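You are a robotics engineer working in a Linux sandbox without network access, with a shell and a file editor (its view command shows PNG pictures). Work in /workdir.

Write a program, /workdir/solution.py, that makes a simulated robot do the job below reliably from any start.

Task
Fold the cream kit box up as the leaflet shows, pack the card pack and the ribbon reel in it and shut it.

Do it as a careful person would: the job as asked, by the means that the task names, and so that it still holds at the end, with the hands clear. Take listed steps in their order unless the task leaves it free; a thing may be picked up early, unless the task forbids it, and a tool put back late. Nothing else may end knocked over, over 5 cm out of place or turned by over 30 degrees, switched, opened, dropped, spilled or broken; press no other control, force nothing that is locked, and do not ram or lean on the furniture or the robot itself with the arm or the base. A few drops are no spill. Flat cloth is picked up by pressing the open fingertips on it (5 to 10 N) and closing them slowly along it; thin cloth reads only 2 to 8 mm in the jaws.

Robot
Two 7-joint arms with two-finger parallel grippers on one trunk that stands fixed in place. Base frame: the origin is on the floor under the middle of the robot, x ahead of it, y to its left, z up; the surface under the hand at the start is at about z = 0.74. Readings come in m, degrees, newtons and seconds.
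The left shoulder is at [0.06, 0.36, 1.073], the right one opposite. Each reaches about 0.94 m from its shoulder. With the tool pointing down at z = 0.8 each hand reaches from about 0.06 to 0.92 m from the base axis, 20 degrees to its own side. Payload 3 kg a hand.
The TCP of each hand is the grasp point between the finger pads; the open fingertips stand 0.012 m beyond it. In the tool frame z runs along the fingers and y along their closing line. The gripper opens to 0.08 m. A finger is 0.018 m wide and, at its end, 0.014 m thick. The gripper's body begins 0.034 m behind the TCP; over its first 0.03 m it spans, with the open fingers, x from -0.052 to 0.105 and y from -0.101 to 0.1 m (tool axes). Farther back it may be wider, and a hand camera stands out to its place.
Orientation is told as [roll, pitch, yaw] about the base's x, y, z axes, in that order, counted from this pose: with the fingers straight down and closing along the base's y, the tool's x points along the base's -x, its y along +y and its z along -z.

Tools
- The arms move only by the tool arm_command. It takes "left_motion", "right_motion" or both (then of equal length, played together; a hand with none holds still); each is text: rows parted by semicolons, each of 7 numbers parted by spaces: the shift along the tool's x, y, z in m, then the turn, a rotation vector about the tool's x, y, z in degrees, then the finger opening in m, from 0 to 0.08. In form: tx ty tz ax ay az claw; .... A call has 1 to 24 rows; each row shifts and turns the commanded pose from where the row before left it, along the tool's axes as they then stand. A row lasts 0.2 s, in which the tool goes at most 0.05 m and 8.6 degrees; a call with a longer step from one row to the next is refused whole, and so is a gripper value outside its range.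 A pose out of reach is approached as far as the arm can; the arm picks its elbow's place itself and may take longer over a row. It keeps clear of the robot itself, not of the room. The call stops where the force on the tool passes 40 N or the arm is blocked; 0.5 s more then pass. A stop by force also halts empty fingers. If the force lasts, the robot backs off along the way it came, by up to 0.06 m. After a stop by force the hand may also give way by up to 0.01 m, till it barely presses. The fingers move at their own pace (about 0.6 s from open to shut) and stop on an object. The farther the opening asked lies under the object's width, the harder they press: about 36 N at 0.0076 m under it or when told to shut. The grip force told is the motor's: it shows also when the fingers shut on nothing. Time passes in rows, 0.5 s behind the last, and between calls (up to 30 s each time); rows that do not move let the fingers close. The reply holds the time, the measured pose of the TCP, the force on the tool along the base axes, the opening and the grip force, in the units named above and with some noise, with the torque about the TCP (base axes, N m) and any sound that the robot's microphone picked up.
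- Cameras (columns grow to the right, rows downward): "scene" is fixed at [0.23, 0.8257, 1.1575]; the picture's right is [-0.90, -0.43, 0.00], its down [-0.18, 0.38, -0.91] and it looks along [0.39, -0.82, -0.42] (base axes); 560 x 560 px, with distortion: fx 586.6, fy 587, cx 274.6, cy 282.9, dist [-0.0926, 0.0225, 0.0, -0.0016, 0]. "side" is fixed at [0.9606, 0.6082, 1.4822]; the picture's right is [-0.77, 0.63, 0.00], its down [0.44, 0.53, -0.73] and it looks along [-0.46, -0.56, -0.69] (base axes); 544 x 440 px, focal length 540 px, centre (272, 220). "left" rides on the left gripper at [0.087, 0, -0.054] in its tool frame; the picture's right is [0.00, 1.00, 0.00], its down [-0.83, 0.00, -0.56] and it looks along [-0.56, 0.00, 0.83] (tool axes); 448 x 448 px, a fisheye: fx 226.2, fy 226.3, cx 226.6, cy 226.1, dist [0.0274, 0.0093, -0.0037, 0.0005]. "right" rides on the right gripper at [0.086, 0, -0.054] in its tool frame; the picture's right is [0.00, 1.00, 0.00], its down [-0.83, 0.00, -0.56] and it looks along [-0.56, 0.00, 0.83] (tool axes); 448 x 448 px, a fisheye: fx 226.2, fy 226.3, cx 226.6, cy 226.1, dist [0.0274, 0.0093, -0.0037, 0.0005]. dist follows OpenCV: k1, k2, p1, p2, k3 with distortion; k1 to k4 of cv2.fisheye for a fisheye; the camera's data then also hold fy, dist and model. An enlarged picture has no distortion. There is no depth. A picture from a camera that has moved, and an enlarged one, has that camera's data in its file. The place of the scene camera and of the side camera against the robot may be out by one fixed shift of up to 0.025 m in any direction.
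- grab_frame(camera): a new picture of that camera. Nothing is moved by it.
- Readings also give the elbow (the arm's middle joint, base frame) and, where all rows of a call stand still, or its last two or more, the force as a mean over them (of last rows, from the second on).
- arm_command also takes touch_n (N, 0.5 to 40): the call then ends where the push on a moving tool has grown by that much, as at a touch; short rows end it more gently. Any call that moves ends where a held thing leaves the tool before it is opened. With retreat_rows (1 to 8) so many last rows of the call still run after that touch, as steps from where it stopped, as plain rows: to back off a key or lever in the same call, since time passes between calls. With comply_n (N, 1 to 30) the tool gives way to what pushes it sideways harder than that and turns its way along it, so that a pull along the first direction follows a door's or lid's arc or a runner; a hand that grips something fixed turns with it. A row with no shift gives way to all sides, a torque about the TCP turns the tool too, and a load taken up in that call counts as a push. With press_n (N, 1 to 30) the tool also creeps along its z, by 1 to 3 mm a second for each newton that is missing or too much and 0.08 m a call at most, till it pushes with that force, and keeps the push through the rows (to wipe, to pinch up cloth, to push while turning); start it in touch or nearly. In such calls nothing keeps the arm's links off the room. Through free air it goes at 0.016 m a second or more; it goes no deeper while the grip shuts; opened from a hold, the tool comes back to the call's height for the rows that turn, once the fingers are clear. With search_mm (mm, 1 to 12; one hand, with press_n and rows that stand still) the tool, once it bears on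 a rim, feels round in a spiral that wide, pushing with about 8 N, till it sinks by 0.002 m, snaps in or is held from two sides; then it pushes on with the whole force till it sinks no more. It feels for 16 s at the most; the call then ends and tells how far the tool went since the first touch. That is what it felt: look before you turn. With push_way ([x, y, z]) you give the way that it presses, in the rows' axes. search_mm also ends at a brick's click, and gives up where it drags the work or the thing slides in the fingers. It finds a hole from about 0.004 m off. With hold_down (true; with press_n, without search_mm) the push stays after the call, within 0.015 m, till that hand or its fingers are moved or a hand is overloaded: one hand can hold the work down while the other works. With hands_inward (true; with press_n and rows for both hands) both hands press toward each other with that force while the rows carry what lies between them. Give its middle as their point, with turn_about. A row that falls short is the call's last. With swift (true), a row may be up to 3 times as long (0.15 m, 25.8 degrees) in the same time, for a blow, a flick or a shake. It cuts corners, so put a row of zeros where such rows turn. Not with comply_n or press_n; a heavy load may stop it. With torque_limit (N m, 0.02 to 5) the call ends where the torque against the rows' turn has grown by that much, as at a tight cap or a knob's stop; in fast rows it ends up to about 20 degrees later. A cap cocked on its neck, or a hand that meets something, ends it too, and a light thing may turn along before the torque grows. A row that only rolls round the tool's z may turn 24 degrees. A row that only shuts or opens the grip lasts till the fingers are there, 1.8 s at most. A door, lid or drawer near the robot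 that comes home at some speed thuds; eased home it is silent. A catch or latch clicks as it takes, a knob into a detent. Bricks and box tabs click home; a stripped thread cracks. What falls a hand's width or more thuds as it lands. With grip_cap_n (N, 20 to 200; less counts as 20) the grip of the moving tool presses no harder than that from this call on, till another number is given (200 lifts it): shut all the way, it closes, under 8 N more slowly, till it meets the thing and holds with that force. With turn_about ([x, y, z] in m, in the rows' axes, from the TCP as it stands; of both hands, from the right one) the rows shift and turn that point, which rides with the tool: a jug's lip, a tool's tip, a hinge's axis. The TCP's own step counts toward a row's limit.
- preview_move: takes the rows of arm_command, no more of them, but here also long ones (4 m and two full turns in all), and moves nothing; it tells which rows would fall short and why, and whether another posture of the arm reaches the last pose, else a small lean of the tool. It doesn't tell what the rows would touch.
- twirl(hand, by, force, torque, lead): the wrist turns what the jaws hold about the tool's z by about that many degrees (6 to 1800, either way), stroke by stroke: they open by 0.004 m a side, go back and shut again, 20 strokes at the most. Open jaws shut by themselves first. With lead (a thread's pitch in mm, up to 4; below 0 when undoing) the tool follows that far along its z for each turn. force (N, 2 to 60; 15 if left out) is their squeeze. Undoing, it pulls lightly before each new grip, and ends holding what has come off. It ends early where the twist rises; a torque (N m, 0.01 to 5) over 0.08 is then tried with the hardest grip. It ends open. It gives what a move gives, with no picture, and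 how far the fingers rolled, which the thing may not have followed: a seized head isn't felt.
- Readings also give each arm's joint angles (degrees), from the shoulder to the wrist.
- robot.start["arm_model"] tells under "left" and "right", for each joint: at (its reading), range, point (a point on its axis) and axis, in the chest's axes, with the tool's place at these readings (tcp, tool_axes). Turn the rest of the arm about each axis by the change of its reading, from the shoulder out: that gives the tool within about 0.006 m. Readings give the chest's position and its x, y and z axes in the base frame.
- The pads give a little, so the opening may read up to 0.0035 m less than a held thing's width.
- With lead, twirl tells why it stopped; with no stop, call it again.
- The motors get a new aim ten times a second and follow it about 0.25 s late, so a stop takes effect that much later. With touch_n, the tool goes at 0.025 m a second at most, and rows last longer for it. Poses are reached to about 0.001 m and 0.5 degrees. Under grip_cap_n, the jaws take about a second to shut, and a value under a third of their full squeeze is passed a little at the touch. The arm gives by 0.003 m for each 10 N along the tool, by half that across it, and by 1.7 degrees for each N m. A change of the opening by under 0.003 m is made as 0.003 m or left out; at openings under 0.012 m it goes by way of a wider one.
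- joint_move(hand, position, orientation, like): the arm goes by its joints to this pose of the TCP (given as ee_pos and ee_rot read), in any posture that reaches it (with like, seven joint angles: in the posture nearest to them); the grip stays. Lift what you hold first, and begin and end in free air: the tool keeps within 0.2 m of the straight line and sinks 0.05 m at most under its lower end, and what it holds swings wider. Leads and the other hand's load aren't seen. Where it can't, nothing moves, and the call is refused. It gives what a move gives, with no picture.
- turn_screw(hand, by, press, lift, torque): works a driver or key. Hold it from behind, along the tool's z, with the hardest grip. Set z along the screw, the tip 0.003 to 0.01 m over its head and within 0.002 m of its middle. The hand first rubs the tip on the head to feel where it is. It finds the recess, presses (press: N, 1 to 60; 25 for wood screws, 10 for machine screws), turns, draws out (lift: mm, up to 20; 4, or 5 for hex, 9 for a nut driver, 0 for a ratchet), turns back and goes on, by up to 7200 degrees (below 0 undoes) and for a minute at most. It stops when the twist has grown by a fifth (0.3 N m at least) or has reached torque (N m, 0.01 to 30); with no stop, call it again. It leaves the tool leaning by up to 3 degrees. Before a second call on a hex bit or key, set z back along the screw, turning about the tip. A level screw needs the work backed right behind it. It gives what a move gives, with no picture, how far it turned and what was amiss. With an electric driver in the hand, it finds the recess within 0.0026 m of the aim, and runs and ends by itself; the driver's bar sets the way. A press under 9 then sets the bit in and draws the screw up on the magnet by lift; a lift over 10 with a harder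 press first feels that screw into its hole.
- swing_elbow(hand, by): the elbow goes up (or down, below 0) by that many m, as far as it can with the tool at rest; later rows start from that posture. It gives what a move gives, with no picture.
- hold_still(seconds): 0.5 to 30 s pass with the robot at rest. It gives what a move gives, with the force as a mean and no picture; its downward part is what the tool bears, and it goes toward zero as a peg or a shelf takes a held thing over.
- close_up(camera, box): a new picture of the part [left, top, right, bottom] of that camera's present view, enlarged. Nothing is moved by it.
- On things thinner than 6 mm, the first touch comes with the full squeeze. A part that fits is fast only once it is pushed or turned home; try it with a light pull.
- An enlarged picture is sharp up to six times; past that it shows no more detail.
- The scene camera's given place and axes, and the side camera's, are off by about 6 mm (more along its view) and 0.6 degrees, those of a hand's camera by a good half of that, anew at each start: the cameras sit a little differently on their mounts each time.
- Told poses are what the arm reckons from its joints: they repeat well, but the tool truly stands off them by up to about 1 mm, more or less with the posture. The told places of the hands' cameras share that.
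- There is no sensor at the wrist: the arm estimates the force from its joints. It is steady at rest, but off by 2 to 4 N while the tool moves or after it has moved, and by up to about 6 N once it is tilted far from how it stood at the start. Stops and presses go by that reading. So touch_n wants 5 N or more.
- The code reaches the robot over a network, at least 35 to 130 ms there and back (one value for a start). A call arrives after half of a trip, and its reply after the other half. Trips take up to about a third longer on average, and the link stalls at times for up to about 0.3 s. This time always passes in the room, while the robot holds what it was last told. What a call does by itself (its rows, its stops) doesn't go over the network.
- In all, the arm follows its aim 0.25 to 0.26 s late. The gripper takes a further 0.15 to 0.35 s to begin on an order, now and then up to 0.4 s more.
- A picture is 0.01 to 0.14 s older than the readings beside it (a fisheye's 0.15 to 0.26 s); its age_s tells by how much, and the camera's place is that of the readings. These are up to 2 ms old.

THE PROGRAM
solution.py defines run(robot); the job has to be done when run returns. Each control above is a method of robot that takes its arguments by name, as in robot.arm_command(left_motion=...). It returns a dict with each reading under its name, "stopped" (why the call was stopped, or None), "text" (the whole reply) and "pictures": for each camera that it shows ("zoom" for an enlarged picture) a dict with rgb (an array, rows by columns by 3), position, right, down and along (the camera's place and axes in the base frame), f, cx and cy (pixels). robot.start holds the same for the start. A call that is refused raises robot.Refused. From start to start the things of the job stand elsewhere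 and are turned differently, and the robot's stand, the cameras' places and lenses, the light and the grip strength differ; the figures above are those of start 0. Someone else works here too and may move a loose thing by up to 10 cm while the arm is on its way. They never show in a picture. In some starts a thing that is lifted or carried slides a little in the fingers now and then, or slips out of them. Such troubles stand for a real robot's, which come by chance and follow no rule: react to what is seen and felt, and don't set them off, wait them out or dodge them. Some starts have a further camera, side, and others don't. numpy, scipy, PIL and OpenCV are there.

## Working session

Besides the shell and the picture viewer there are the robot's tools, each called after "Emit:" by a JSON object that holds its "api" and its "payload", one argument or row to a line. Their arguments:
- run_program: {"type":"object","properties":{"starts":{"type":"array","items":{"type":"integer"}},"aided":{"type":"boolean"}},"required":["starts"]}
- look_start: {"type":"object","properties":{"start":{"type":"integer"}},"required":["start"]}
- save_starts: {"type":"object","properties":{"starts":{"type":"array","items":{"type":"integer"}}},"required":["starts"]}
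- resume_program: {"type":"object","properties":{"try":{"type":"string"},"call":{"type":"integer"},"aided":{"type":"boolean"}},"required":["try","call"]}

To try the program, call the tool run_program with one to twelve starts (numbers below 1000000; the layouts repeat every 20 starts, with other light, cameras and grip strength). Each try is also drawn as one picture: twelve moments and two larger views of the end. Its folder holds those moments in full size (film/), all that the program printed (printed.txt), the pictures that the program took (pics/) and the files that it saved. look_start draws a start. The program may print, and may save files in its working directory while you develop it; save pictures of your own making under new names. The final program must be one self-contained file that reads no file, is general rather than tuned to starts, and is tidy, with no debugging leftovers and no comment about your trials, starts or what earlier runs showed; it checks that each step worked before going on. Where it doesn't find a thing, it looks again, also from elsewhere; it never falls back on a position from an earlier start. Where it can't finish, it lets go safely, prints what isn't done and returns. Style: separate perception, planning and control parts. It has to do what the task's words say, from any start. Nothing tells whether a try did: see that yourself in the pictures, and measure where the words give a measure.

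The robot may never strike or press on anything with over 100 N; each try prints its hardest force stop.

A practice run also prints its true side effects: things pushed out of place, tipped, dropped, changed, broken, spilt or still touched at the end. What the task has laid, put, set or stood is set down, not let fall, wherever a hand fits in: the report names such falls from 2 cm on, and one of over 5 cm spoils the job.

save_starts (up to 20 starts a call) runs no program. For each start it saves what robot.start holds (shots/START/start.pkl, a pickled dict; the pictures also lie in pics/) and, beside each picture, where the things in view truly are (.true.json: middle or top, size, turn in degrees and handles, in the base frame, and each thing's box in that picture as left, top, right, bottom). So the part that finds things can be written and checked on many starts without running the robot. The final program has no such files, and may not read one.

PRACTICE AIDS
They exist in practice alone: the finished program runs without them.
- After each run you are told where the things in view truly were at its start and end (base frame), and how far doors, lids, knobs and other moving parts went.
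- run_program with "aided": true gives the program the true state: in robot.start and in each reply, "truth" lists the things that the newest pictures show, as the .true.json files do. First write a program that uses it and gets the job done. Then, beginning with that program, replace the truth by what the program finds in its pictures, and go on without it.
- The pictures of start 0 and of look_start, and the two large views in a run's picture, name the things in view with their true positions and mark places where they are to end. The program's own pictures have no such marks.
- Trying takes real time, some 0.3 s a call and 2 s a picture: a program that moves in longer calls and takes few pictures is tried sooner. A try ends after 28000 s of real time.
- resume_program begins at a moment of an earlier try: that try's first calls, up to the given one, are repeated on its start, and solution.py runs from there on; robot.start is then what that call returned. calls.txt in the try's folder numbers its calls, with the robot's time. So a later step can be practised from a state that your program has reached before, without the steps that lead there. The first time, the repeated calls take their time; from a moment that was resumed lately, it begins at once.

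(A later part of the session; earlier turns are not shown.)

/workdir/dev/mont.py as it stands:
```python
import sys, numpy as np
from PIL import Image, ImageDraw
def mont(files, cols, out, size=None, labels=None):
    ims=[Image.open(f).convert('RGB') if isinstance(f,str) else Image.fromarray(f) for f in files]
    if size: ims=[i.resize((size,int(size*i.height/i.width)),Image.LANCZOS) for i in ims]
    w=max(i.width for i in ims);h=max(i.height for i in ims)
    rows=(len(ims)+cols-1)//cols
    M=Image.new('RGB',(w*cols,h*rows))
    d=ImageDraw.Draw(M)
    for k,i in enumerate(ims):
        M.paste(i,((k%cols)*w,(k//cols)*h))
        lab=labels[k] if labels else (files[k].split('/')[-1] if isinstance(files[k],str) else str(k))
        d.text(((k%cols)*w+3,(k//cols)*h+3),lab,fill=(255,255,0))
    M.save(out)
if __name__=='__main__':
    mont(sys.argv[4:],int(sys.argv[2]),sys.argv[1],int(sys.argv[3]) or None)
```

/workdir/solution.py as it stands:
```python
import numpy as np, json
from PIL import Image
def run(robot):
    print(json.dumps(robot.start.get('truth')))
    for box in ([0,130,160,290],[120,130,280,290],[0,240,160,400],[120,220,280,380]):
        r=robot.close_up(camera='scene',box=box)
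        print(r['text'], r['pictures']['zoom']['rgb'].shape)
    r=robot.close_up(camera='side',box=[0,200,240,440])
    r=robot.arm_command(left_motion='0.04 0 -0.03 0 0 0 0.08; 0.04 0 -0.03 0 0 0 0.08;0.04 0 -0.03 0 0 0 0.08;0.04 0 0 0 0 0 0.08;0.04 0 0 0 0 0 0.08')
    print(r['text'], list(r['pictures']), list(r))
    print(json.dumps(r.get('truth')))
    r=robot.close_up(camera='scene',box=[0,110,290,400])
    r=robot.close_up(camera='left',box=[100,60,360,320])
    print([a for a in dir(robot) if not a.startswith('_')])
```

View /workdir/dev/m.png

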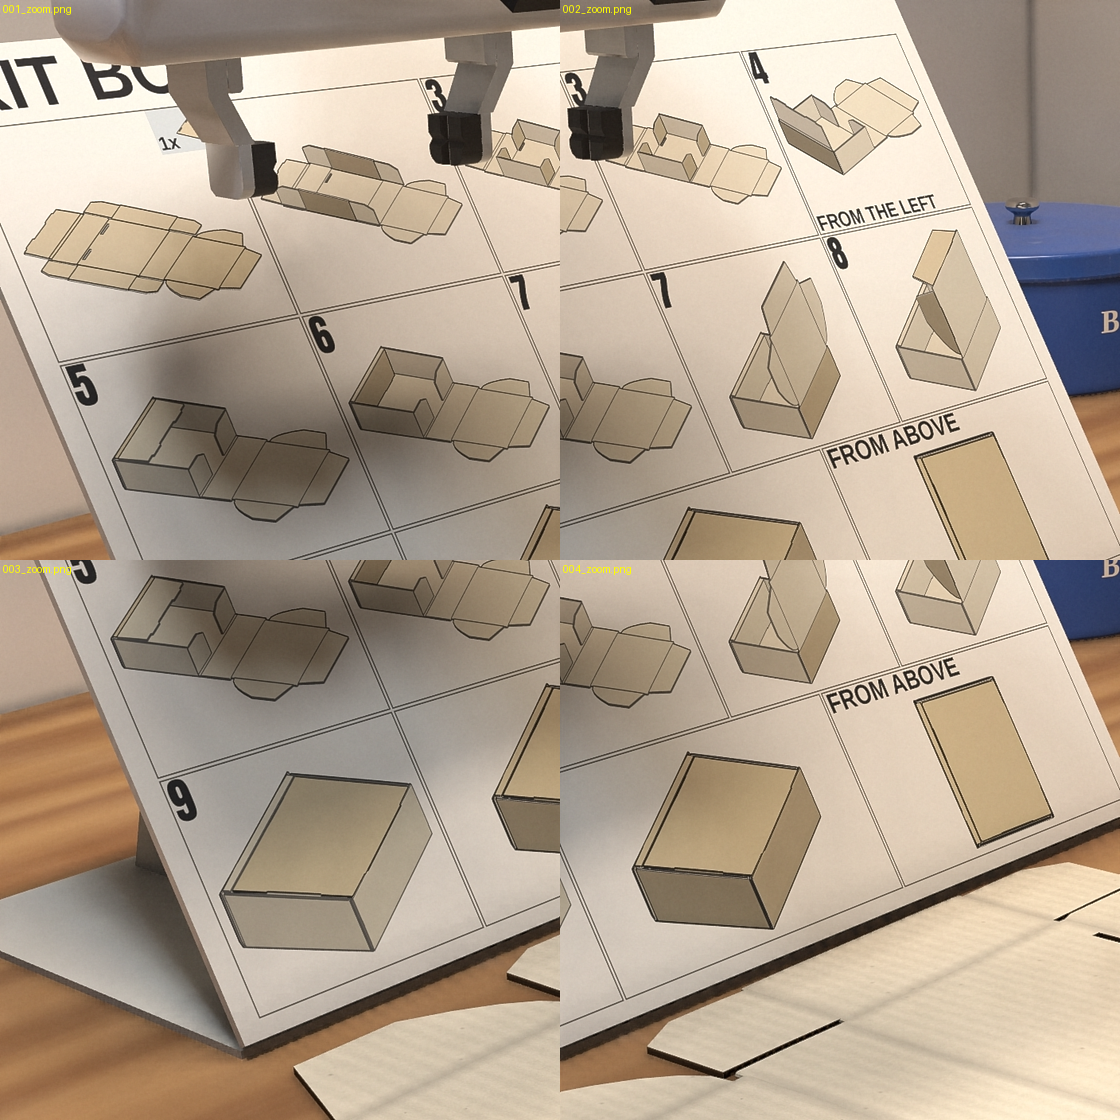

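View /workdir/dev/m2.png

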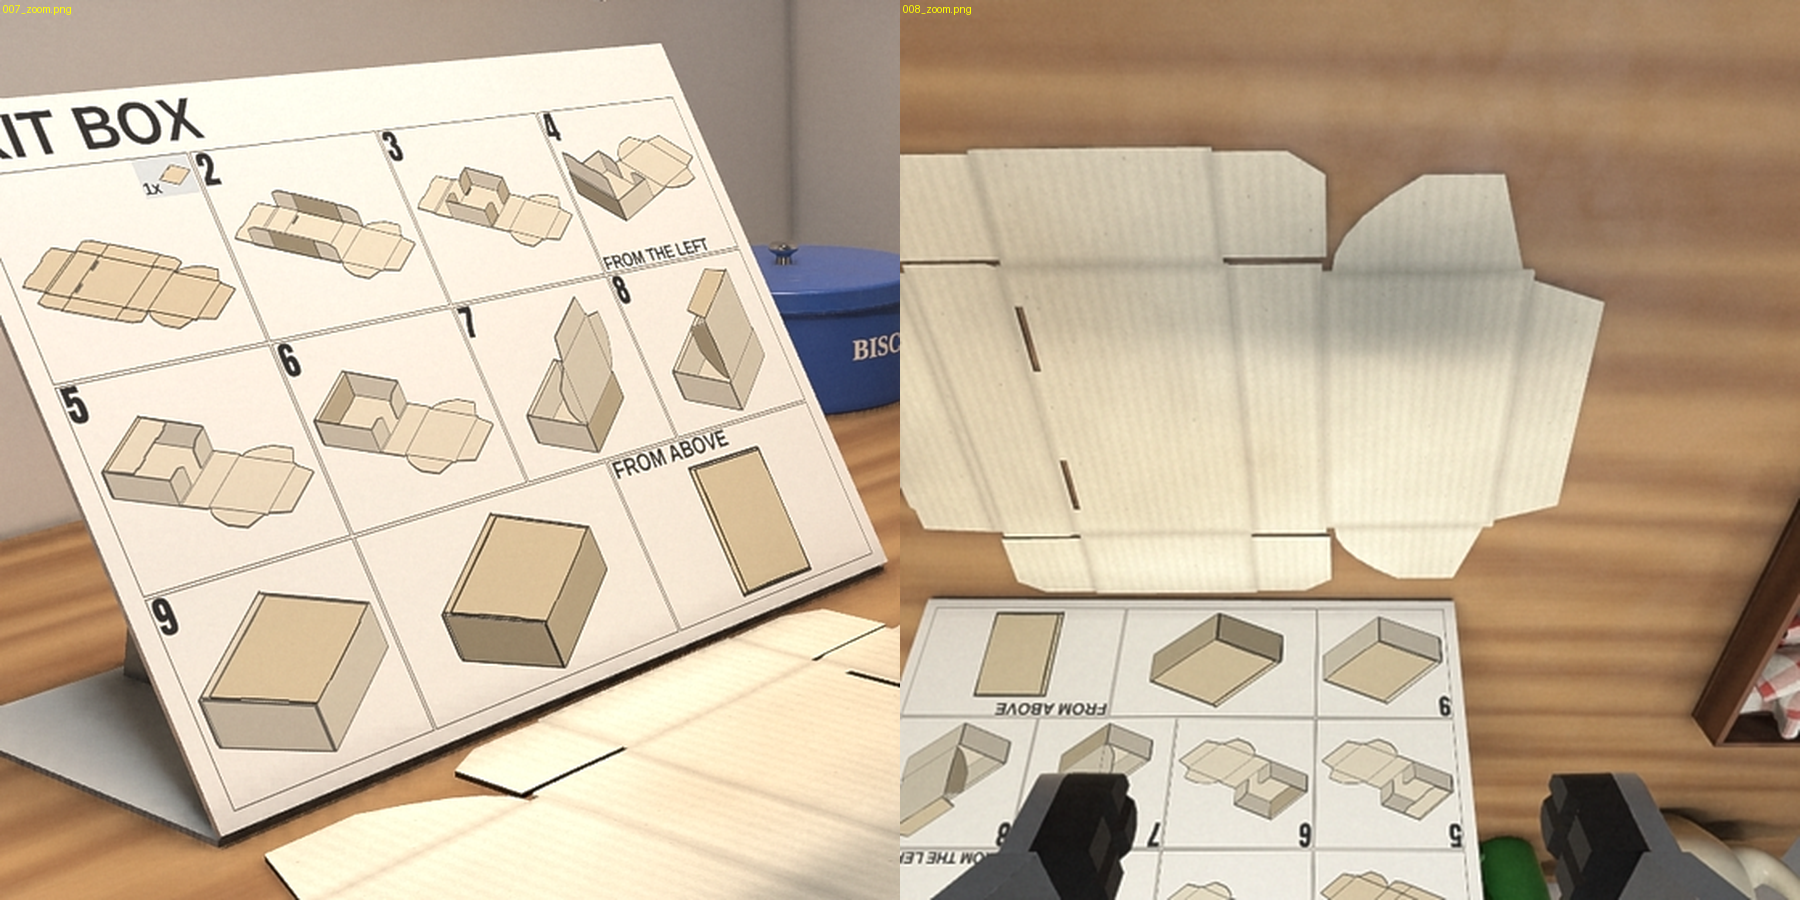

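```bash
cd /workdir; cat > dev/truth.py <<'E'
import json,glob,pickle,numpy as np
def truth(s):
    T={}
    for f in glob.glob(f'/workdir/shots/{s}/pics/*.true.json'):
        for t in json.load(open(f))['things']: T[t['name'].replace('cream kit box ','')]=t
    return T
def frame(T):
    c=np.array(T['cream kit box']['centre'][:2])
    far=[n for n in ('lid flap','lid','back wall') if n in T][0]
    d=np.array(T[far]['centre'][:2])-c
    yaw=np.arctan2(d[1],d[0])-np.pi/2
    return c,yaw
def start(s): return pickle.load(open(f'/workdir/shots/{s}/start.pkl','rb'))
E
cd dev; python3 - <<'E'
from truth import *
A={}
for s in range(20):
    T=truth(s); c,y=frame(T)
    R=np.array([[np.cos(y),-np.sin(y)],[np.sin(y),np.cos(y)]])
    for n,t in T.items():
        if 'pivot' in t:
            a=A.setdefault(n,{'centre':[],'pivot':[],'handles':[],'axis':[]})
            for k in ('centre','pivot'): a[k].append(R.T@(np.array(t[k][:2])-c))
            if 'handles' in t: a['handles'].append(R.T@(np.array(t['handles'][0][:2])-c))
            a['axis'].append(R.T@np.array(t['axis'][:2]))
    if 'leaflet' in T:
        l=T['leaflet']; print(s,np.round(R.T@(np.array(l['centre'][:2])-c),3), l['yaw']+90-np.degrees(y).round())
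for n,a in A.items():
    print(f'{n:18s}',len(a['centre']),{k:(np.round(np.mean(v,0)*1000,1).tolist()) for k,v in a.items() if v}, np.round(np.std(a['pivot'],0)*1000,1))
E
```

```text
0 [ 0.238 -0.143] -20.0
1 [0.256 0.127] 9.0
2 [0.241 0.01 ] -1.0
3 [0.335 0.124] 27.0
5 [ 0.269 -0.165] -27.0
6 [0.348 0.035] 2.0
8 [ 0.357 -0.011] -7.0
10 [ 0.349 -0.154] -25.0
15 [0.299 0.048] -11.0
16 [ 0.348 -0.054] -7.0
17 [0.246 0.087] 7.0
right lid wing     18 {'centre': [101.7, 184.3], 'pivot': [82.0, 181.4], 'handles': [119.0, 197.2], 'axis': [0.2, -1000.0]} [0.3 0.4]
right back ear     19 {'centre': [113.0, 92.6], 'pivot': [113.8, 63.3], 'handles': [108.8, 115.3], 'axis': [1000.2, 0.1]} [0.4 0.5]
back wall          20 {'centre': [0.1, 93.3], 'pivot': [-0.0, 66.7], 'axis': [1000.0, -0.1]} [0.3 0.4]
lid                20 {'centre': [-0.1, 181.2], 'pivot': [-0.0, 119.6], 'axis': [1000.0, -0.1]} [0.3 0.4]
right side         20 {'centre': [113.2, 0.1], 'pivot': [86.6, 0.0], 'axis': [-0.1, -1000.0]} [0.4 0.3]
lid flap           12 {'centre': [0.0, 264.8], 'pivot': [-0.2, 242.7], 'handles': [-0.1, 279.7], 'axis': [1000.0, 0.0]} [0.4 0.3]
left lid wing      16 {'centre': [-101.8, 184.4], 'pivot': [-81.9, 181.4], 'handles': [-119.1, 197.1], 'axis': [-0.0, 1000.4]} [0.4 0.3]
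left back ear      17 {'centre': [-113.1, 92.4], 'pivot': [-113.7, 63.3], 'handles': [-102.4, 115.2], 'axis': [1000.4, 0.1]} [0.3 0.4]
right front ear    11 {'centre': [113.1, -92.4], 'pivot': [113.7, -63.1], 'handles': [108.9, -115.1], 'axis': [-998.9, 0.2]} [0.5 0.4]
left side          14 {'centre': [-113.1, -0.1], 'pivot': [-86.4, 0.0], 'axis': [0.0, 1000.5]} [0.3 0.3]
front wall         15 {'centre': [-0.0, -93.2], 'pivot': [0.0, -66.6], 'axis': [-1000.2, 0.5]} [0.4 0.4]
inner wall         11 {'centre': [-0.0, -152.5], 'pivot': [0.2, -126.5], 'handles': [-0.0, -170.6], 'axis': [-999.1, 0.9]} [0.5 0.2]
wall top           10 {'centre': [0.0, -123.2], 'pivot': [-0.1, -119.5], 'axis': [-1000.3, -0.2]} [0.5 0.4]
left front ear     7 {'centre': [-113.1, -92.5], 'pivot': [-113.8, -63.2], 'handles': [-102.5, -115.1], 'axis': [-1001.0, 1.0]} [0.4 0.5]
```

```bash
cd /workdir; cat > dev/lib.py <<'E'
import numpy as np, json, pickle
import cv2
from scipy.spatial.transform import Rotation as Rot
from PIL import Image
np.set_printoptions(precision=1, suppress=True, linewidth=200)
DOWN=np.diag([-1.0,1.0,-1.0])
def rx(a): return Rot.from_euler('x',a,degrees=True).as_matrix()
def ry(a): return Rot.from_euler('y',a,degrees=True).as_matrix()
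def rz(a): return Rot.from_euler('z',a,degrees=True).as_matrix()
def rpy(r): return Rot.from_euler('xyz',r,degrees=True).as_matrix()@DOWN
def V(*a): return np.array(a,float)

def project(pic,P):
    d=np.asarray(P,float)-np.asarray(pic['position'])
    x,y,z=d@np.asarray(pic['right']),d@np.asarray(pic['down']),d@np.asarray(pic['along'])
    k=pic.get('dist'); m=pic.get('model')
    if m=='fisheye':
        r=np.hypot(x,y)+1e-12; th=np.arctan2(r,z); t2=th*th
        s=th*(1+t2*(k[0]+t2*(k[1]+t2*(k[2]+t2*k[3]))))/r
        u,v=x*s,y*s
    else:
        u,v=x/z,y/z
        if k is not None:
            r2=u*u+v*v; g=1+r2*(k[0]+r2*(k[1]+r2*k[4]))
            u,v=u*g+2*k[2]*u*v+k[3]*(r2+2*u*u),v*g+k[2]*(r2+2*v*v)+2*k[3]*u*v
    return np.stack([pic['f']*u+pic['cx'],pic.get('fy',pic['f'])*v+pic['cy']],-1)

class Rig:
    def __init__(s,robot):
        s.robot=robot; s.r=robot.start; s.cmd={}; s.gap={}
        for h in ('left','right'):
            s.sync(h); s.gap[h]=min(0.08,round(s.r[h+'_finger_gap'],3))
            if s.gap[h]<0.002: s.gap[h]=0
        s.c=np.zeros(3); s.B=np.eye(3); s.T={}; s.n=0
        s.note(s.r)
    def note(s,r):
        for t in r.get('truth',[]): s.T[t['name'].replace('cream kit box ','')]=dict(t,t=r.get('t'))
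    def meas(s,h): return V(*s.r[h+'_ee_pos']),rpy(s.r[h+'_ee_rot'])
    def sync(s,h): s.cmd[h]=s.meas(h)
    def setbox(s):
        T=s.T; c=V(*T['cream kit box']['centre'])
        yaw=T['cream kit box']['yaw']
        if 'lid' in T and 'back wall' in T and abs(T['back wall']['now'])<30:
            d=V(*T['lid']['pivot'])-c; 
            if 'lid flap' in T and abs(T['lid']['now'])<30: d=V(*T['lid flap']['pivot'])-c
            yaw=np.degrees(np.arctan2(d[1],d[0]))-90
        s.c=V(c[0],c[1],0.74); s.B=rz(yaw); s.yaw=yaw
    def P(s,tip,R,off=(0,0,12)):
        """box-frame mm position of the tool point off (mm, tool axes) -> world TCP pose"""
        Rw=s.B@R
        return s.c+s.B@V(*tip)/1000-Rw@V(*off)/1000,Rw
    def where(s,h,off=(0,0,12)):
        p,R=s.meas(h); return s.B.T@(p+R@V(*off)/1000-s.c)*1000
    def go(s,left=None,right=None,step=0.04,turn=8.0,tail=0,**kw):
        """paths: lists of (pos,R[,gap]); equal length if both"""
        paths={h:([p] if isinstance(p,tuple) else p) for h,p in (('left',left),('right',right)) if p is not None}
        n=len(next(iter(paths.values())))
        cur={h:s.cmd[h] for h in paths}; rows={h:[] for h in paths}; poses={h:[] for h in paths}
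        gap=dict(s.gap)
        for i in range(n):
            k=1
            for h,p in paths.items():
                k=max(k,int(np.ceil(np.linalg.norm(p[i][0]-cur[h][0])/step-1e-6)),int(np.ceil(np.degrees(Rot.from_matrix(cur[h][1].T@p[i][1]).magnitude())/turn-1e-6)))
            for h,p in paths.items():
                p0,R0=cur[h]; w=Rot.from_matrix(R0.T@p[i][1]).as_rotvec(); a,A=p0,R0
                g0=gap[h]
                if len(p[i])>2: gap[h]=p[i][2]
                for j in range(1,k+1):
                    b=p0+(p[i][0]-p0)*j/k; Bm=R0@Rot.from_rotvec(w*j/k).as_matrix()
                    rows[h].append(list(A.T@(b-a))+list(np.degrees(w/k))+[gap[h]]); poses[h].append((b,Bm)); a,A=b,Bm
                cur[h]=(a,A)
        for h in paths:
            for _ in range(tail): rows[h].append([0]*6+[gap[h]]); poses[h].append(cur[h])
        m=len(next(iter(rows.values())))
        for i in range(0,m,24):
            a={h+'_motion':';'.join(' '.join(f'{v:.6f}' for v in r) for r in rows[h][i:i+24]) for h in paths}
            s.r=s.robot.arm_command(**a,**kw); s.note(s.r); s.n+=1
            for h in paths: s.cmd[h]=poses[h][min(m,i+24)-1]; s.gap[h]=rows[h][min(m,i+24)-1][6]
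            extra=[l for l in s.r['text'].split('\n') if not l.startswith(('t:','left_','right_','chest','left joints','right joints'))]
            if extra: print('   !',extra)
            if s.r['stopped'] or 'press_n' in kw:
                for h in paths: s.sync(h)
                if s.r['stopped']: print('   stopped',s.r['stopped']); return False
        return True
    def show(s,tag,parts=()):
        o=f"{tag:10s} #{s.n} t={s.r['t']:.0f}"
        for h in ('left','right'):
            p,R=s.meas(h)
            o+=f" {h[0].upper()} {s.where(h)} e{s.B.T@(p-s.cmd[h][0])*1000} F{s.B.T@V(*s.r[h+'_ft_force'])}"
        b=s.T.get('cream kit box')
        if b: o+=f" box{s.B.T@(V(*b['centre'])-s.c)*1000} y{b['yaw']} t{b['tilt']}"
        for n in parts:
            if n in s.T: o+=f" | {n}={s.T[n]['now']}"+('' if s.T[n]['t']==s.r['t'] else '(old)')
        print(o)
    def snap(s,cam='scene',centre=(0,0,20),half=0.12):
        pic=s.robot.start['pictures'].get(cam) if s.robot.start.get('pictures') else None
        pic=pic or CAMS[cam]
        c=s.c+s.B@V(*centre)/1000
        u=project(pic,c); w=pic['f']*half/np.linalg.norm(c-np.asarray(pic['position']))
        r=s.robot.close_up(camera=cam,box=[int(u[0]-w),int(u[1]-w),int(u[0]+w),int(u[1]+w)]); s.n+=1
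        return r
E
cat > dev/mk.sh <<'E'
#!/bin/bash
cat /workdir/dev/lib.py "$@" > /workdir/solution.py
E
chmod +x dev/mk.sh
cat > dev/e1.py <<'E'
def run(robot):
    g=Rig(robot); g.setbox(); print(g.c,g.yaw)
    look=ry(34)@DOWN
    # camera straight down above points
    for y in (230,60,-100):
        g.go(left=g.P((0,y,260),look,off=(87,0,-54)),right=g.P((0,-420,280),DOWN),tail=2); g.show('look')
        robot.grab_frame(camera='left')
        robot.close_up(camera='left',box=[100,100,350,350])
    g.go(left=g.P((0,150,60),DOWN)+(0.0,),tail=3); g.show('a')
    g.snap('scene',(0,150,110),0.14); g.snap('side',(0,150,110),0.14)
    g.snap('scene',(0,150,80),0.04)
    g.go(left=g.P((0,150,60),rz(90)@DOWN)+(0.04,),tail=3); g.show('b')
    g.snap('scene',(0,150,110),0.14); g.snap('side',(0,150,110),0.14)
    g.snap('scene',(0,150,80),0.05)
    print(g.r['text'])
    g.go(left=g.P((0,150,12),DOWN)+(0.0,),tail=2); g.show('c')
    g.go(left=g.P((0,150,-4),DOWN),step=0.002,touch_n=6); g.show('touch'); print(g.r['text'])
    g.go(left=[g.cmd['left']]*8,press_n=10,hold_down=True); g.show('press'); print(g.r['text'])
    p,R=g.cmd['left']
    g.go(left=(p+V(-0.03,0,0),R),step=0.005,press_n=10); g.show('drag')
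    p,R=g.cmd['left']
    g.go(left=(p,rz(10)@R),turn=2,press_n=10); g.show('turn')
    p,R=g.cmd['left']
    g.go(left=(p+V(0,0,0.03),R),tail=3); g.show('up')
E
dev/mk.sh dev/e1.py
```

```text
(no output)
```

Emit:
{"api": "run_program", "payload": {
  "starts": [16],
  "aided": true
}}

```text
start 16: the program ran to its end; ended at 25 s after 23 calls; force stops 0; side effects: none; picture: runs/003_start16/film.png
truly, at the start (base frame, m): cream kit box middle [0.537, 0.017, 0.741], turned 4.0 degrees; card pack middle [0.539, -0.259, 0.756], turned -85.0 degrees; cream kit box inside top [0.536, 0.019, 0.743], turned 4.0 degrees; ribbon reel middle [0.669, -0.255, 0.756], turned -88.0 degrees; cream kit box right back ear middle [0.643, 0.117, 0.741], turned to 0.0 degrees (shut 90.0, open 0.0); cream kit box right lid wing middle [0.625, 0.208, 0.741], turned to 0.0 degrees (shut 90.0, open 0.0); cream kit box right side middle [0.649, 0.025, 0.741], turned to -0.0 degrees (shut 90.0, open 0.0); cream kit box back wall middle [0.53, 0.11, 0.741], turned to -0.0 degrees (shut 90.0, open 0.0); cream kit box lid middle [0.524, 0.198, 0.741], turned to -0.0 degrees (shut 90.0, open 0.0); leaflet middle [0.888, -0.013, 0.873], turned -93.0 degrees; cream kit box right front ear middle [0.656, -0.067, 0.741], turned to -0.0 degrees (shut 90.0, open 0.0); cream kit box lid flap middle [0.519, 0.281, 0.741], turned to 0.0 degrees (shut 90.0, open 0.0); goods board middle [0.609, -0.257, 0.744], turned -88.0 degrees; cream kit box left back ear middle [0.417, 0.102, 0.741], turned to 0.0 degrees (shut 90.0, open 0.0); cream kit box front wall middle [0.543, -0.076, 0.741], turned to -0.0 degrees (shut 90.0, open 0.0); cream kit box left lid wing middle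 [0.423, 0.194, 0.741], turned to 0.0 degrees (shut 90.0, open 0.0)
truly, at the end (base frame, m): cream kit box middle [0.517, 0.018, 0.742], turned 6.0 degrees; card pack middle [0.539, -0.259, 0.756], turned -85.0 degrees; cream kit box inside top [0.516, 0.019, 0.743], turned 6.0 degrees; ribbon reel middle [0.669, -0.255, 0.756], turned -88.0 degrees; cream kit box lid middle [0.499, 0.198, 0.742], turned to 0.0 degrees (shut 90.0, open 0.0); cream kit box back wall middle [0.508, 0.11, 0.742], turned to -0.0 degrees (shut 90.0, open 0.0); cream kit box left lid wing middle [0.398, 0.191, 0.742], turned to 0.2 degrees (shut 90.0, open 0.0); cream kit box right lid wing middle [0.6, 0.211, 0.742], turned to 0.2 degrees (shut 90.0, open 0.0); cream kit box lid flap middle [0.491, 0.281, 0.742], turned to 0.2 degrees (shut 90.0, open 0.0); cream kit box left back ear middle [0.395, 0.099, 0.742], turned to 0.0 degrees (shut 90.0, open 0.0); cream kit box right back ear middle [0.62, 0.121, 0.742], turned to 0.0 degrees (shut 90.0, open 0.0); cream kit box left side middle [0.404, 0.007, 0.742], turned to 0.0 degrees (shut 90.0, open 0.0); cream kit box right side middle [0.629, 0.028, 0.742], turned to 0.0 degrees (shut 90.0, open 0.0); cream kit box front wall middle [0.526, -0.075, 0.741], turned to 0.0 degrees (shut 90.0, open 0.0); cream kit box left front ear middle [0.413, -0.085, 0.742], turned to 0.0 degrees (shut 90.0, open 0.0); cream kit box right front ear middle [0.638, -0.064, 0.742], turned to 0.0 degrees (shut 90.0, open 0.0)
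truly, parts that move: cream kit box right back ear turns from 90 (shut) to 0 (open) degrees: 0 at the start, 0 to 0 on the way, 0 at the end; cream kit box right lid wing turns from 90 (shut) to 0 (open) degrees: 0 at the start, 0 to 0.2 on the way, 0.2 at the end; cream kit box right side turns from 90 (shut) to 0 (open) degrees: -0 at the start, -0 to -0 on the way, 0 at the end; cream kit box back wall turns from 90 (shut) to 0 (open) degrees: -0 at the start, -0 to -0 on the way, -0 at the end; cream kit box lid turns from 90 (shut) to 0 (open) degrees: -0 at the start, -0 to 0.1 on the way, 0 at the end; cream kit box right front ear turns from 90 (shut) to 0 (open) degrees: -0 at the start, -0 to -0 on the way, 0 at the end; cream kit box lid flap turns from 90 (shut) to 0 (open) degrees: 0 at the start, 0 to 0.2 on the way, 0.2 at the end; cream kit box left back ear turns from 90 (shut) to 0 (open) degrees: 0 at the start, 0 to 0 on the way, 0 at the end
 R [   0.  -420.7  279.9] e[ 0.  -0.6 -0.1] F[-0.9 -0.4  1.5] box[0. 0. 2.] y4.0 t0
t: 17.8
left_ee_pos: [0.5266, 0.1662, 0.7551]
left_ee_rot: [0.2, -0.1, 4.1]
left_ft_force: [-1.6, 0.3, 0.0]
left_ft_torque: [0.02, -0.11, 0.0]
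left_finger_gap: 0.0
left_gripper_force: 27.0
left_joint angles: [20.5, 29.8, 1.6, 133.6, -3.7, 16.7, 29.5]
left_elbow: [0.2729, 0.278, 1.306]
right_ee_pos: [0.5665, -0.4026, 1.0319]
right_ee_rot: [-0.1, 0.1, 4.0]
right_ft_force: [-0.9, -0.5, 1.5]
right_ft_torque: [-0.07, 0.01, -0.07]
right_finger_gap: 0.0801
right_gripper_force: 0.1
right_joint angles: [-2.4, -4.1, -2.3, 129.5, -0.3, 54.8, -8.6]
right_elbow: [0.1191, -0.3659, 1.394]
left joints allow a turn about the tool's z of: [280.0, -140.0]
chest position: [-0.0001, -0.0, 1.0729]
chest axes: [[1.0, 0.0, 0.0], [0.0, 1.0, 0.0], [0.0, 0.0, 1.0]]
stopped in row 7 (left hand): the force on the tool changed by as much as was asked; the commanded pose now lies on the row's line, as far along as the tool got
press      #14 t=20 L [  0.2 149.6   2.9] e[0. 0. 0.] F[-5.   2.5  9.9] R [  -0.2 -420.6  280. ] e[-0.2 -0.6  0. ] F[-0.9 -0.4  1.4] box[0. 0. 2.] y4.0 t0
t: 20.0
left_ee_pos: [0.5267, 0.1662, 0.7549]
left_ee_rot: [0.2, -0.1, 4.1]
left_ft_force: [-5.2, 2.1, 9.9]
left_mean force: [-5.02, 2.02, 9.78]
left_still pressing with: 10
left_ft_torque: [0.02, -0.06, -0.03]
left_finger_gap: 0.0
left_gripper_force: 27.1
left_joint angles: [20.4, 29.8, 1.6, 133.6, -3.7, 16.7, 29.5]
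left_elbow: [0.2729, 0.278, 1.306]
right_ee_pos: [0.5663, -0.4026, 1.032]
right_ee_rot: [-0.1, 0.1, 4.0]
right_ft_force: [-0.9, -0.5, 1.4]
right_mean force: [-0.96, -0.52, 1.45]
right_ft_torque: [-0.05, 0.03, -0.05]
right_finger_gap: 0.0801
right_gripper_force: 0.0
right_joint angles: [-2.4, -4.1, -2.3, 129.5, -0.3, 54.8, -8.6]
right_elbow: [0.1191, -0.3659, 1.394]
left joints allow a turn about the tool's z of: [280.0, -140.0]
chest position: [-0.0003, -0.0, 1.0729]
chest axes: [[1.0, 0.0, 0.0003], [0.0, 1.0, 0.0], [-0.0003, 0.0, 1.0]]
drag       #15 t=22 L [-27.2 151.6   2.9] e[0. 0. 0.] F[2.4 1.  8.9] R [  -0.  -420.8  279.8] e[ 0.  -0.7 -0.2] F[-1.1 -0.2  0.8] box[-19.9   2.4   2. ] y6.0 t0
turn       #16 t=23 L [-27.4 152.1   2.8] e[0. 0. 0.] F[0.6 0.9 9.9] R [  -0.1 -420.6  279.9] e[-0.1 -0.6 -0.1] F[-0.  -0.1  0.1] box[-20.    1.4   2. ] y6.0 t0
up         #17 t=25 L [-29.8 152.   28. ] e[-2.4 -0.  -4.8] F[-1.2  1.  -0.2] R [   0.  -420.7  279.9] e[ 0.  -0.6 -0.1] F[0.5 0.2 0.5] box[-19.9   2.4   2. ] y6.0 t0
```

```bash
cd /workdir; head -c 2500 runs/003_start16/printed.txt; ls runs/003_start16/pics; python3 dev/mont.py dev/m.png 3 0 runs/003_start16/pics/01[1-7]_zoom.png
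```

```text
[0.5 0.  0.7] 4.018308993594104
look       #1 t=2 L [ 35.3 229.9 156.9] e[0.1 0.  0.2] F[-1.8  0.9 -0.4] R [   0.1 -420.4  280. ] e[ 0.1 -0.3  0. ] F[-1.  -0.6  0.8] box[0. 0. 1.] y4.0 t0
look       #2 t=4 L [ 34.7  59.5 156.7] e[-0.6 -0.5  0. ] F[-1.8  0.7  0.5] R [   0.  -420.6  279.9] e[ 0.  -0.5 -0.1] F[-0.1 -0.5 -0.6] box[0. 0. 1.] y4.0 t0
look       #3 t=6 L [  35.  -100.1  156.5] e[-0.2 -0.1 -0.2] F[-1.5  0.9  0.9] R [   0.1 -420.7  279.9] e[ 0.1 -0.6 -0.1] F[ 0.2 -1.2 -1.2] box[0. 0. 1.] y4.0 t0
a          #4 t=9 L [ -0.4 149.3  60.2] e[-0.4 -0.7  0.2] F[-1.3  1.2 -0.8] R [   0.1 -420.5  279.9] e[ 0.1 -0.4 -0.1] F[-1.  -0.8  0.3] box[0. 0. 1.] y4.0 t0
b          #8 t=12 L [ -0.6 149.9  59.7] e[-0.6 -0.1 -0.3] F[-0.5  0.6 -0.9] R [  -0.  -420.8  279.9] e[ 0.  -0.7 -0.1] F[-3.   0.4  1.1] box[0. 0. 1.] y4.0 t0
t: 12.4
left_ee_pos: [0.5259, 0.1665, 0.8117]
left_ee_rot: [0.0, 0.1, 94.1]
left_ft_force: [-0.5, 0.6, -0.9]
left_mean force: [-0.86, 0.73, -1.03]
left_ft_torque: [0.06, -0.05, -0.04]
left_finger_gap: 0.04
left_gripper_force: 0.1
left_joint angles: [40.6, 21.8, -16.2, 135.7, 15.0, 24.0, 105.9]
left_elbow: [0.22, 0.2531, 1.3371]
right_ee_pos: [0.5665, -0.4027, 1.0319]
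right_ee_rot: [-0.1, 0.1, 4.0]
right_ft_force: [-3.0, 0.2, 1.1]
right_mean force: [-2.81, 0.2, 0.84]
right_ft_torque: [-0.15, -0.13, -0.06]
right_finger_gap: 0.0801
right_gripper_force: 0.1
right_joint angles: [-2.4, -4.1, -2.3, 129.5, -0.3, 54.8, -8.6]
right_elbow: [0.1191, -0.3659, 1.394]
left joints allow a turn about the tool's z of: [360.0, -40.0]
chest position: [-0.0001, -0.0, 1.0729]
chest axes: [[1.0, 0.0, 0.0], [0.0, 1.0, 0.0], [0.0, 0.0, 1.0]]
c          #12 t=16 L [  0.3 149.6  11.9] e[ 0.3 -0.5 -0.1] F[-1.1  1.6 -1.3] R [   0.1 -420.7  279.9] e[ 0.1 -0.6 -0.1] F[-1.2 -0.1  1.3] box[0. 0. 1.] y4.0 t0
   ! ["stopped in row 7 (left hand): the force on the tool changed by as much as was asked; the commanded pose now lies on the row's line, as far along as the tool got"]
   stopped stopped in row 7 (left hand): the force on the tool changed by as much as was asked; the commanded pose now lies on the row's line, as far along as the tool got
touch      #13 t=18 L [  0.1 149.6   3.1] e[0. 0. 0.] F[-1.6  0.4  0. ] R [   0.  -420.7  279.9] e[ 0.  -0.6 -0.1] F[-0.9 -0.4  1.5] box[0. 0. 2.] y4.0 t0
t: 17.8
left_ee_pos: [0.5266, 0.1662, 0.7551]
left_ee_rot: [0.2, -0.1, 4.1]
left_ft_force: [-1.6, 0.3, 0.0]
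left_ft_torque: [0.02, -0.11, 0.0]
left_finger_gap: 0.0
left_gripper_force: 2000_left.json
000_left.png
000_right.json
000_right.png
000_scene.json
000_scene.png
000_side.json
000_side.png
002_left.json
002_left.png
003_zoom.json
003_zoom.png
005_left.json
005_left.png
006_zoom.json
006_zoom.png
009_left.json
009_left.png
010_zoom.json
010_zoom.png
012_zoom.json
012_zoom.png
013_zoom.json
013_zoom.png
014_zoom.json
014_zoom.png
017_zoom.json
017_zoom.png
018_zoom.json
018_zoom.png
019_zoom.json
019_zoom.png
```

View /workdir/dev/m.png

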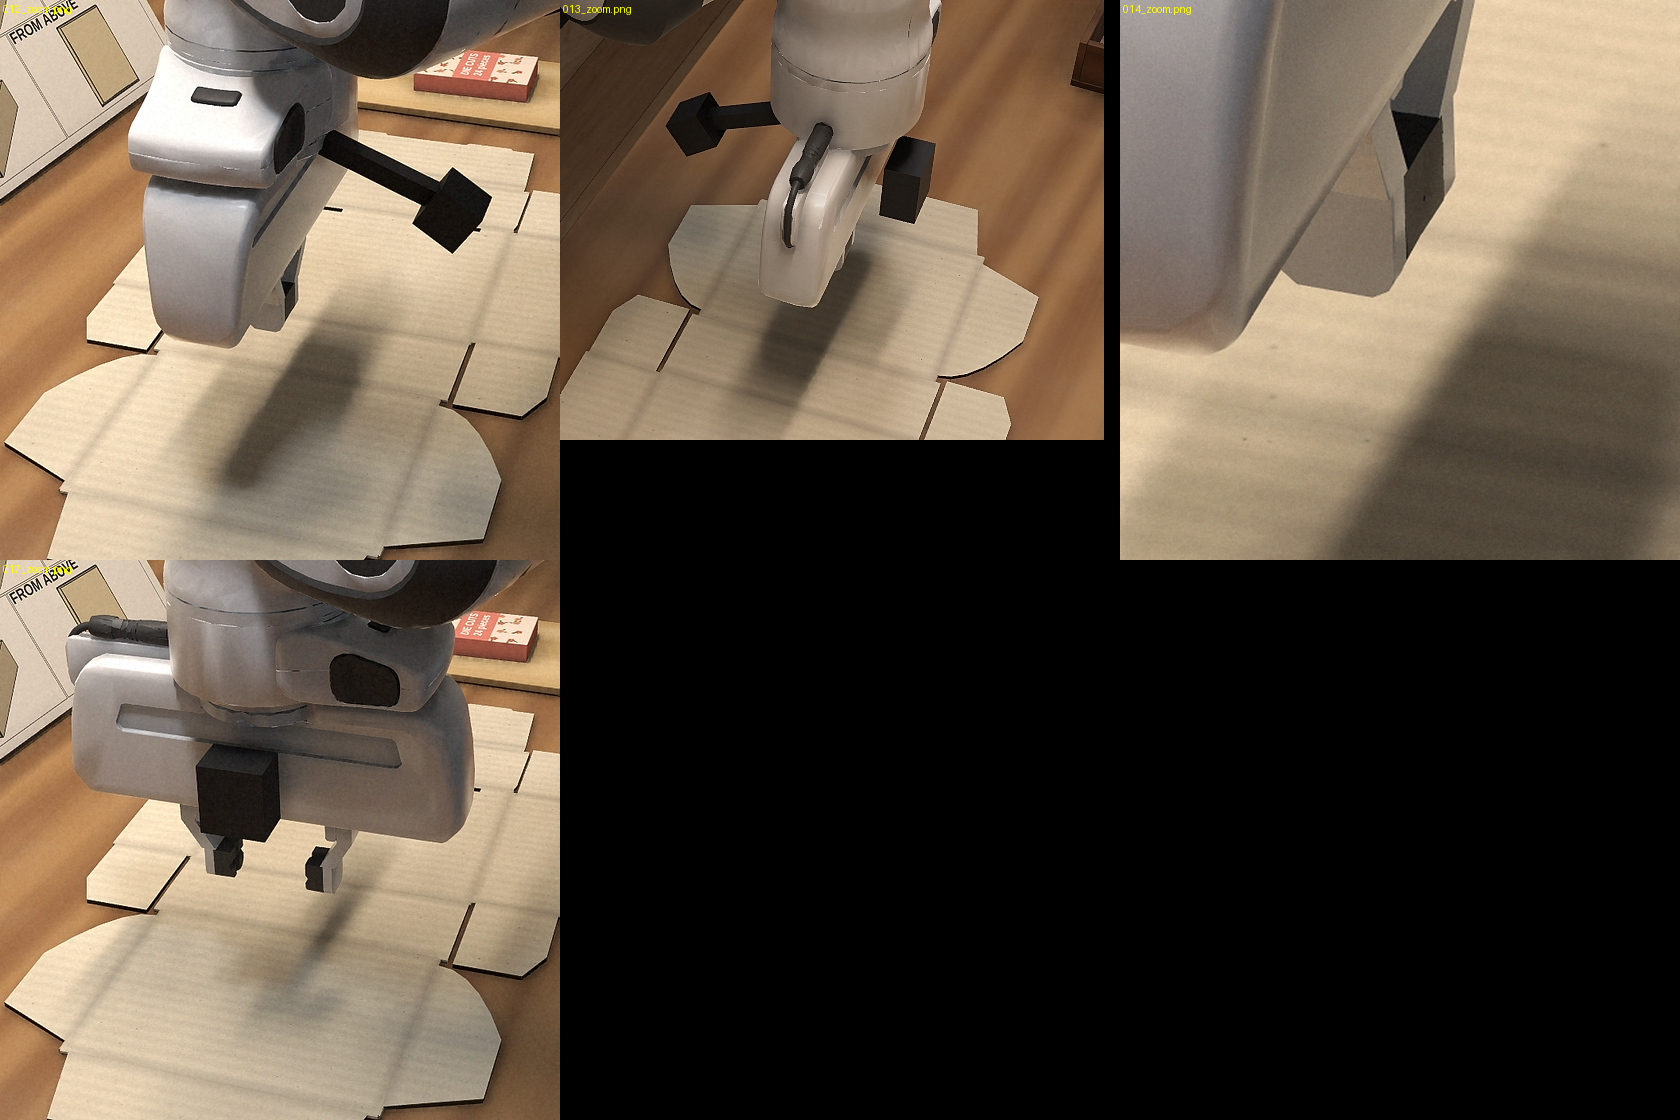

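```bash
cd /workdir/dev; cat > util.py <<'E'
from lib import *
def load(f):
    p=json.load(open(f.replace('.png','.json'))); p['rgb']=np.array(Image.open(f).convert('RGB')); return p
def rect(pic,c,yaw,xr,yr,z,res):
    X,Y=np.meshgrid(np.arange(xr[0],xr[1],res),np.arange(yr[0],yr[1],res),indexing='ij')
    P=np.stack([X,Y,np.full_like(X,z,dtype=float)],-1)/1000@rz(yaw).T+c
    u=project(pic,P).astype(np.float32)
    return cv2.remap(pic['rgb'],u[...,0],u[...,1],cv2.INTER_CUBIC)
E
python3 - <<'E'
from util import *
c=V(0.537,0.017,0.74)
ims=[]
for f,yr in (('010',(-190,-20)),('006',(-20,145)),('003',(145,300))):
    p=load(f'../runs/003_start16/pics/{f}_zoom.png')
    ims.append(rect(p,c,4.02,(-150.,150),yr,3,0.25))
im=np.hstack(ims).copy()
for y in range(-180,300,20):
    cv2.line(im,((y+190)*4,0),((y+190)*4,1200),(0,120,255),1); cv2.putText(im,str(y),((y+190)*4+2,12),0,0.45,(255,255,0))
for x in range(-140,150,20):
    cv2.line(im,(0,(x+150)*4),(2000,(x+150)*4),(0,120,255),1); cv2.putText(im,str(x),(2,(x+150)*4-2),0,0.45,(255,255,0))
Image.fromarray(im).save('m.png')
E
```

```text
(no output)
```

View /workdir/dev/m.png

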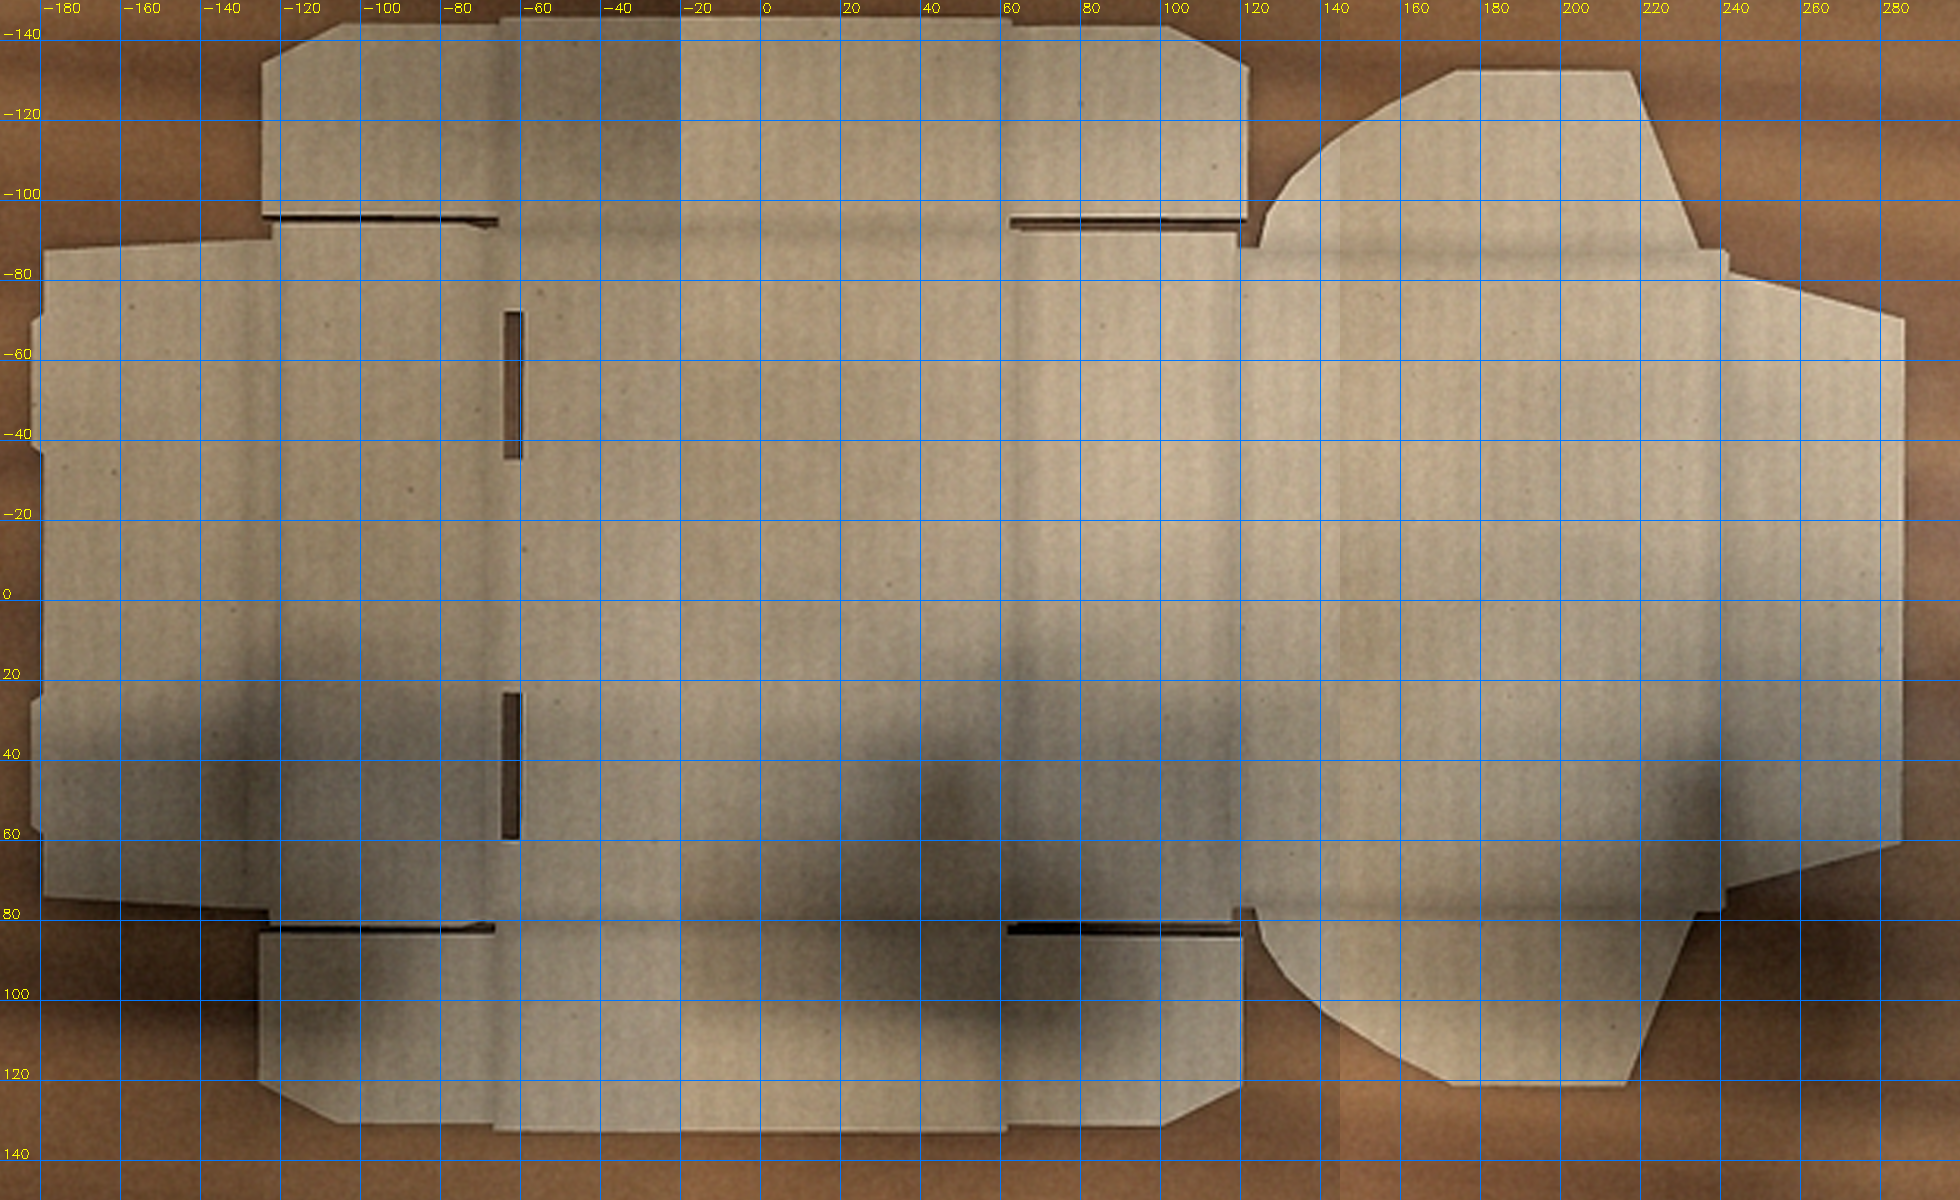

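```bash
cd /workdir; python3 - <<'E'
s=open('dev/lib.py').read()
s=s.replace("""            if extra: print('   !',extra)
""","""            if extra and not s.r['stopped']: log('   !',extra)
""").replace("print('   stopped',s.r['stopped'])","log('   stopped',s.r['stopped'][:70])").replace("        print(o)\n","        log(o)\n")
s=s.replace("def rx(a)","""def log(*a):
    with open('log.txt','a') as f: print(*a,file=f)
def rx(a)""")
s=s.replace("    def show(s","""    def rest(s,h):
        s.go(**{h:s.cmd[h]},tail=1); s.sync(h)
    def hold(s,h,tip,R,n=15,gap=0.0):
        s.go(**{h:g_(s,tip,R,10)+(gap,)},tail=1); s.sync(h)
        s.go(**{h:g_(s,tip,R,1.5)},step=0.005)
        s.go(**{h:[s.cmd[h]]*6},press_n=n,hold_down=True)
    def show(s""")
s+="""
def g_(s,tip,R,dz): return s.P(V(*tip)+V(0,0,dz),R)
"""
open('dev/lib.py','w').write(s)
E
cat > dev/e2.py <<'E'
def run(robot):
    g=Rig(robot); g.setbox()
    RL=rz(-90)@DOWN; RR=DOWN
    g.go(left=g.P((30,45,120),rz(-180+0.01)@DOWN)+(0.0,),right=g.P((-170,-100,150),RR)+(0.0,))
    g.hold('left',(30,45,3),rz(180)@DOWN,20); g.show('hold')
    def arc(th,inter=0.0,drop=1.2):
        t=np.radians(th)
        x=-86.5-53*np.cos(t)-1.5*np.sin(t)-9+inter
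        z=1.5+53*np.sin(t)-1.5*np.cos(t)
        return g.P((x,-20,max(0.3,z-drop)),RR)
    g.go(right=g.P((-156,-20,20),RR),tail=1); g.sync('right')
    g.go(right=g.P((-156,-20,0.3),RR),step=0.01,tail=2); g.show('down',['left side'])
    for i in (-2,0,1,2):
        g.go(right=arc(0,i),tail=2); g.show(f'in{i}',['left side'])
    g.snap('scene',(-140,-20,10),0.06)
    for th in (3,6,10,15,20,30,45,60):
        g.go(right=arc(th,2,1+th*0.15),step=0.004,tail=2); g.show(f'th{th}',['left side','back wall'])
        if th in (10,30): g.snap('scene',(-120,-20,20),0.08)
    def release(tag):
        g.go(right=g.P((-160,-20,70),RR),step=0.02,tail=2); g.show(tag,['left side'])
        robot.hold_still(seconds=3); g.rest('right'); g.show(tag+'+3s',['left side'])
    release('rel60')
    for x in (-97,-80,-65,-50):
        g.go(right=[g.P((-160,-20,22),RR),g.P((-130,-20,22),RR),g.P((-100,-20,40),RR),g.P((x,-20,40),RR)],step=0.01,tail=2); g.show(f'x{x}',['left side'])
        release('rel')
    g.snap('scene',(0,0,20),0.2)
E
dev/mk.sh dev/e2.py
```

```text
(no output)
```

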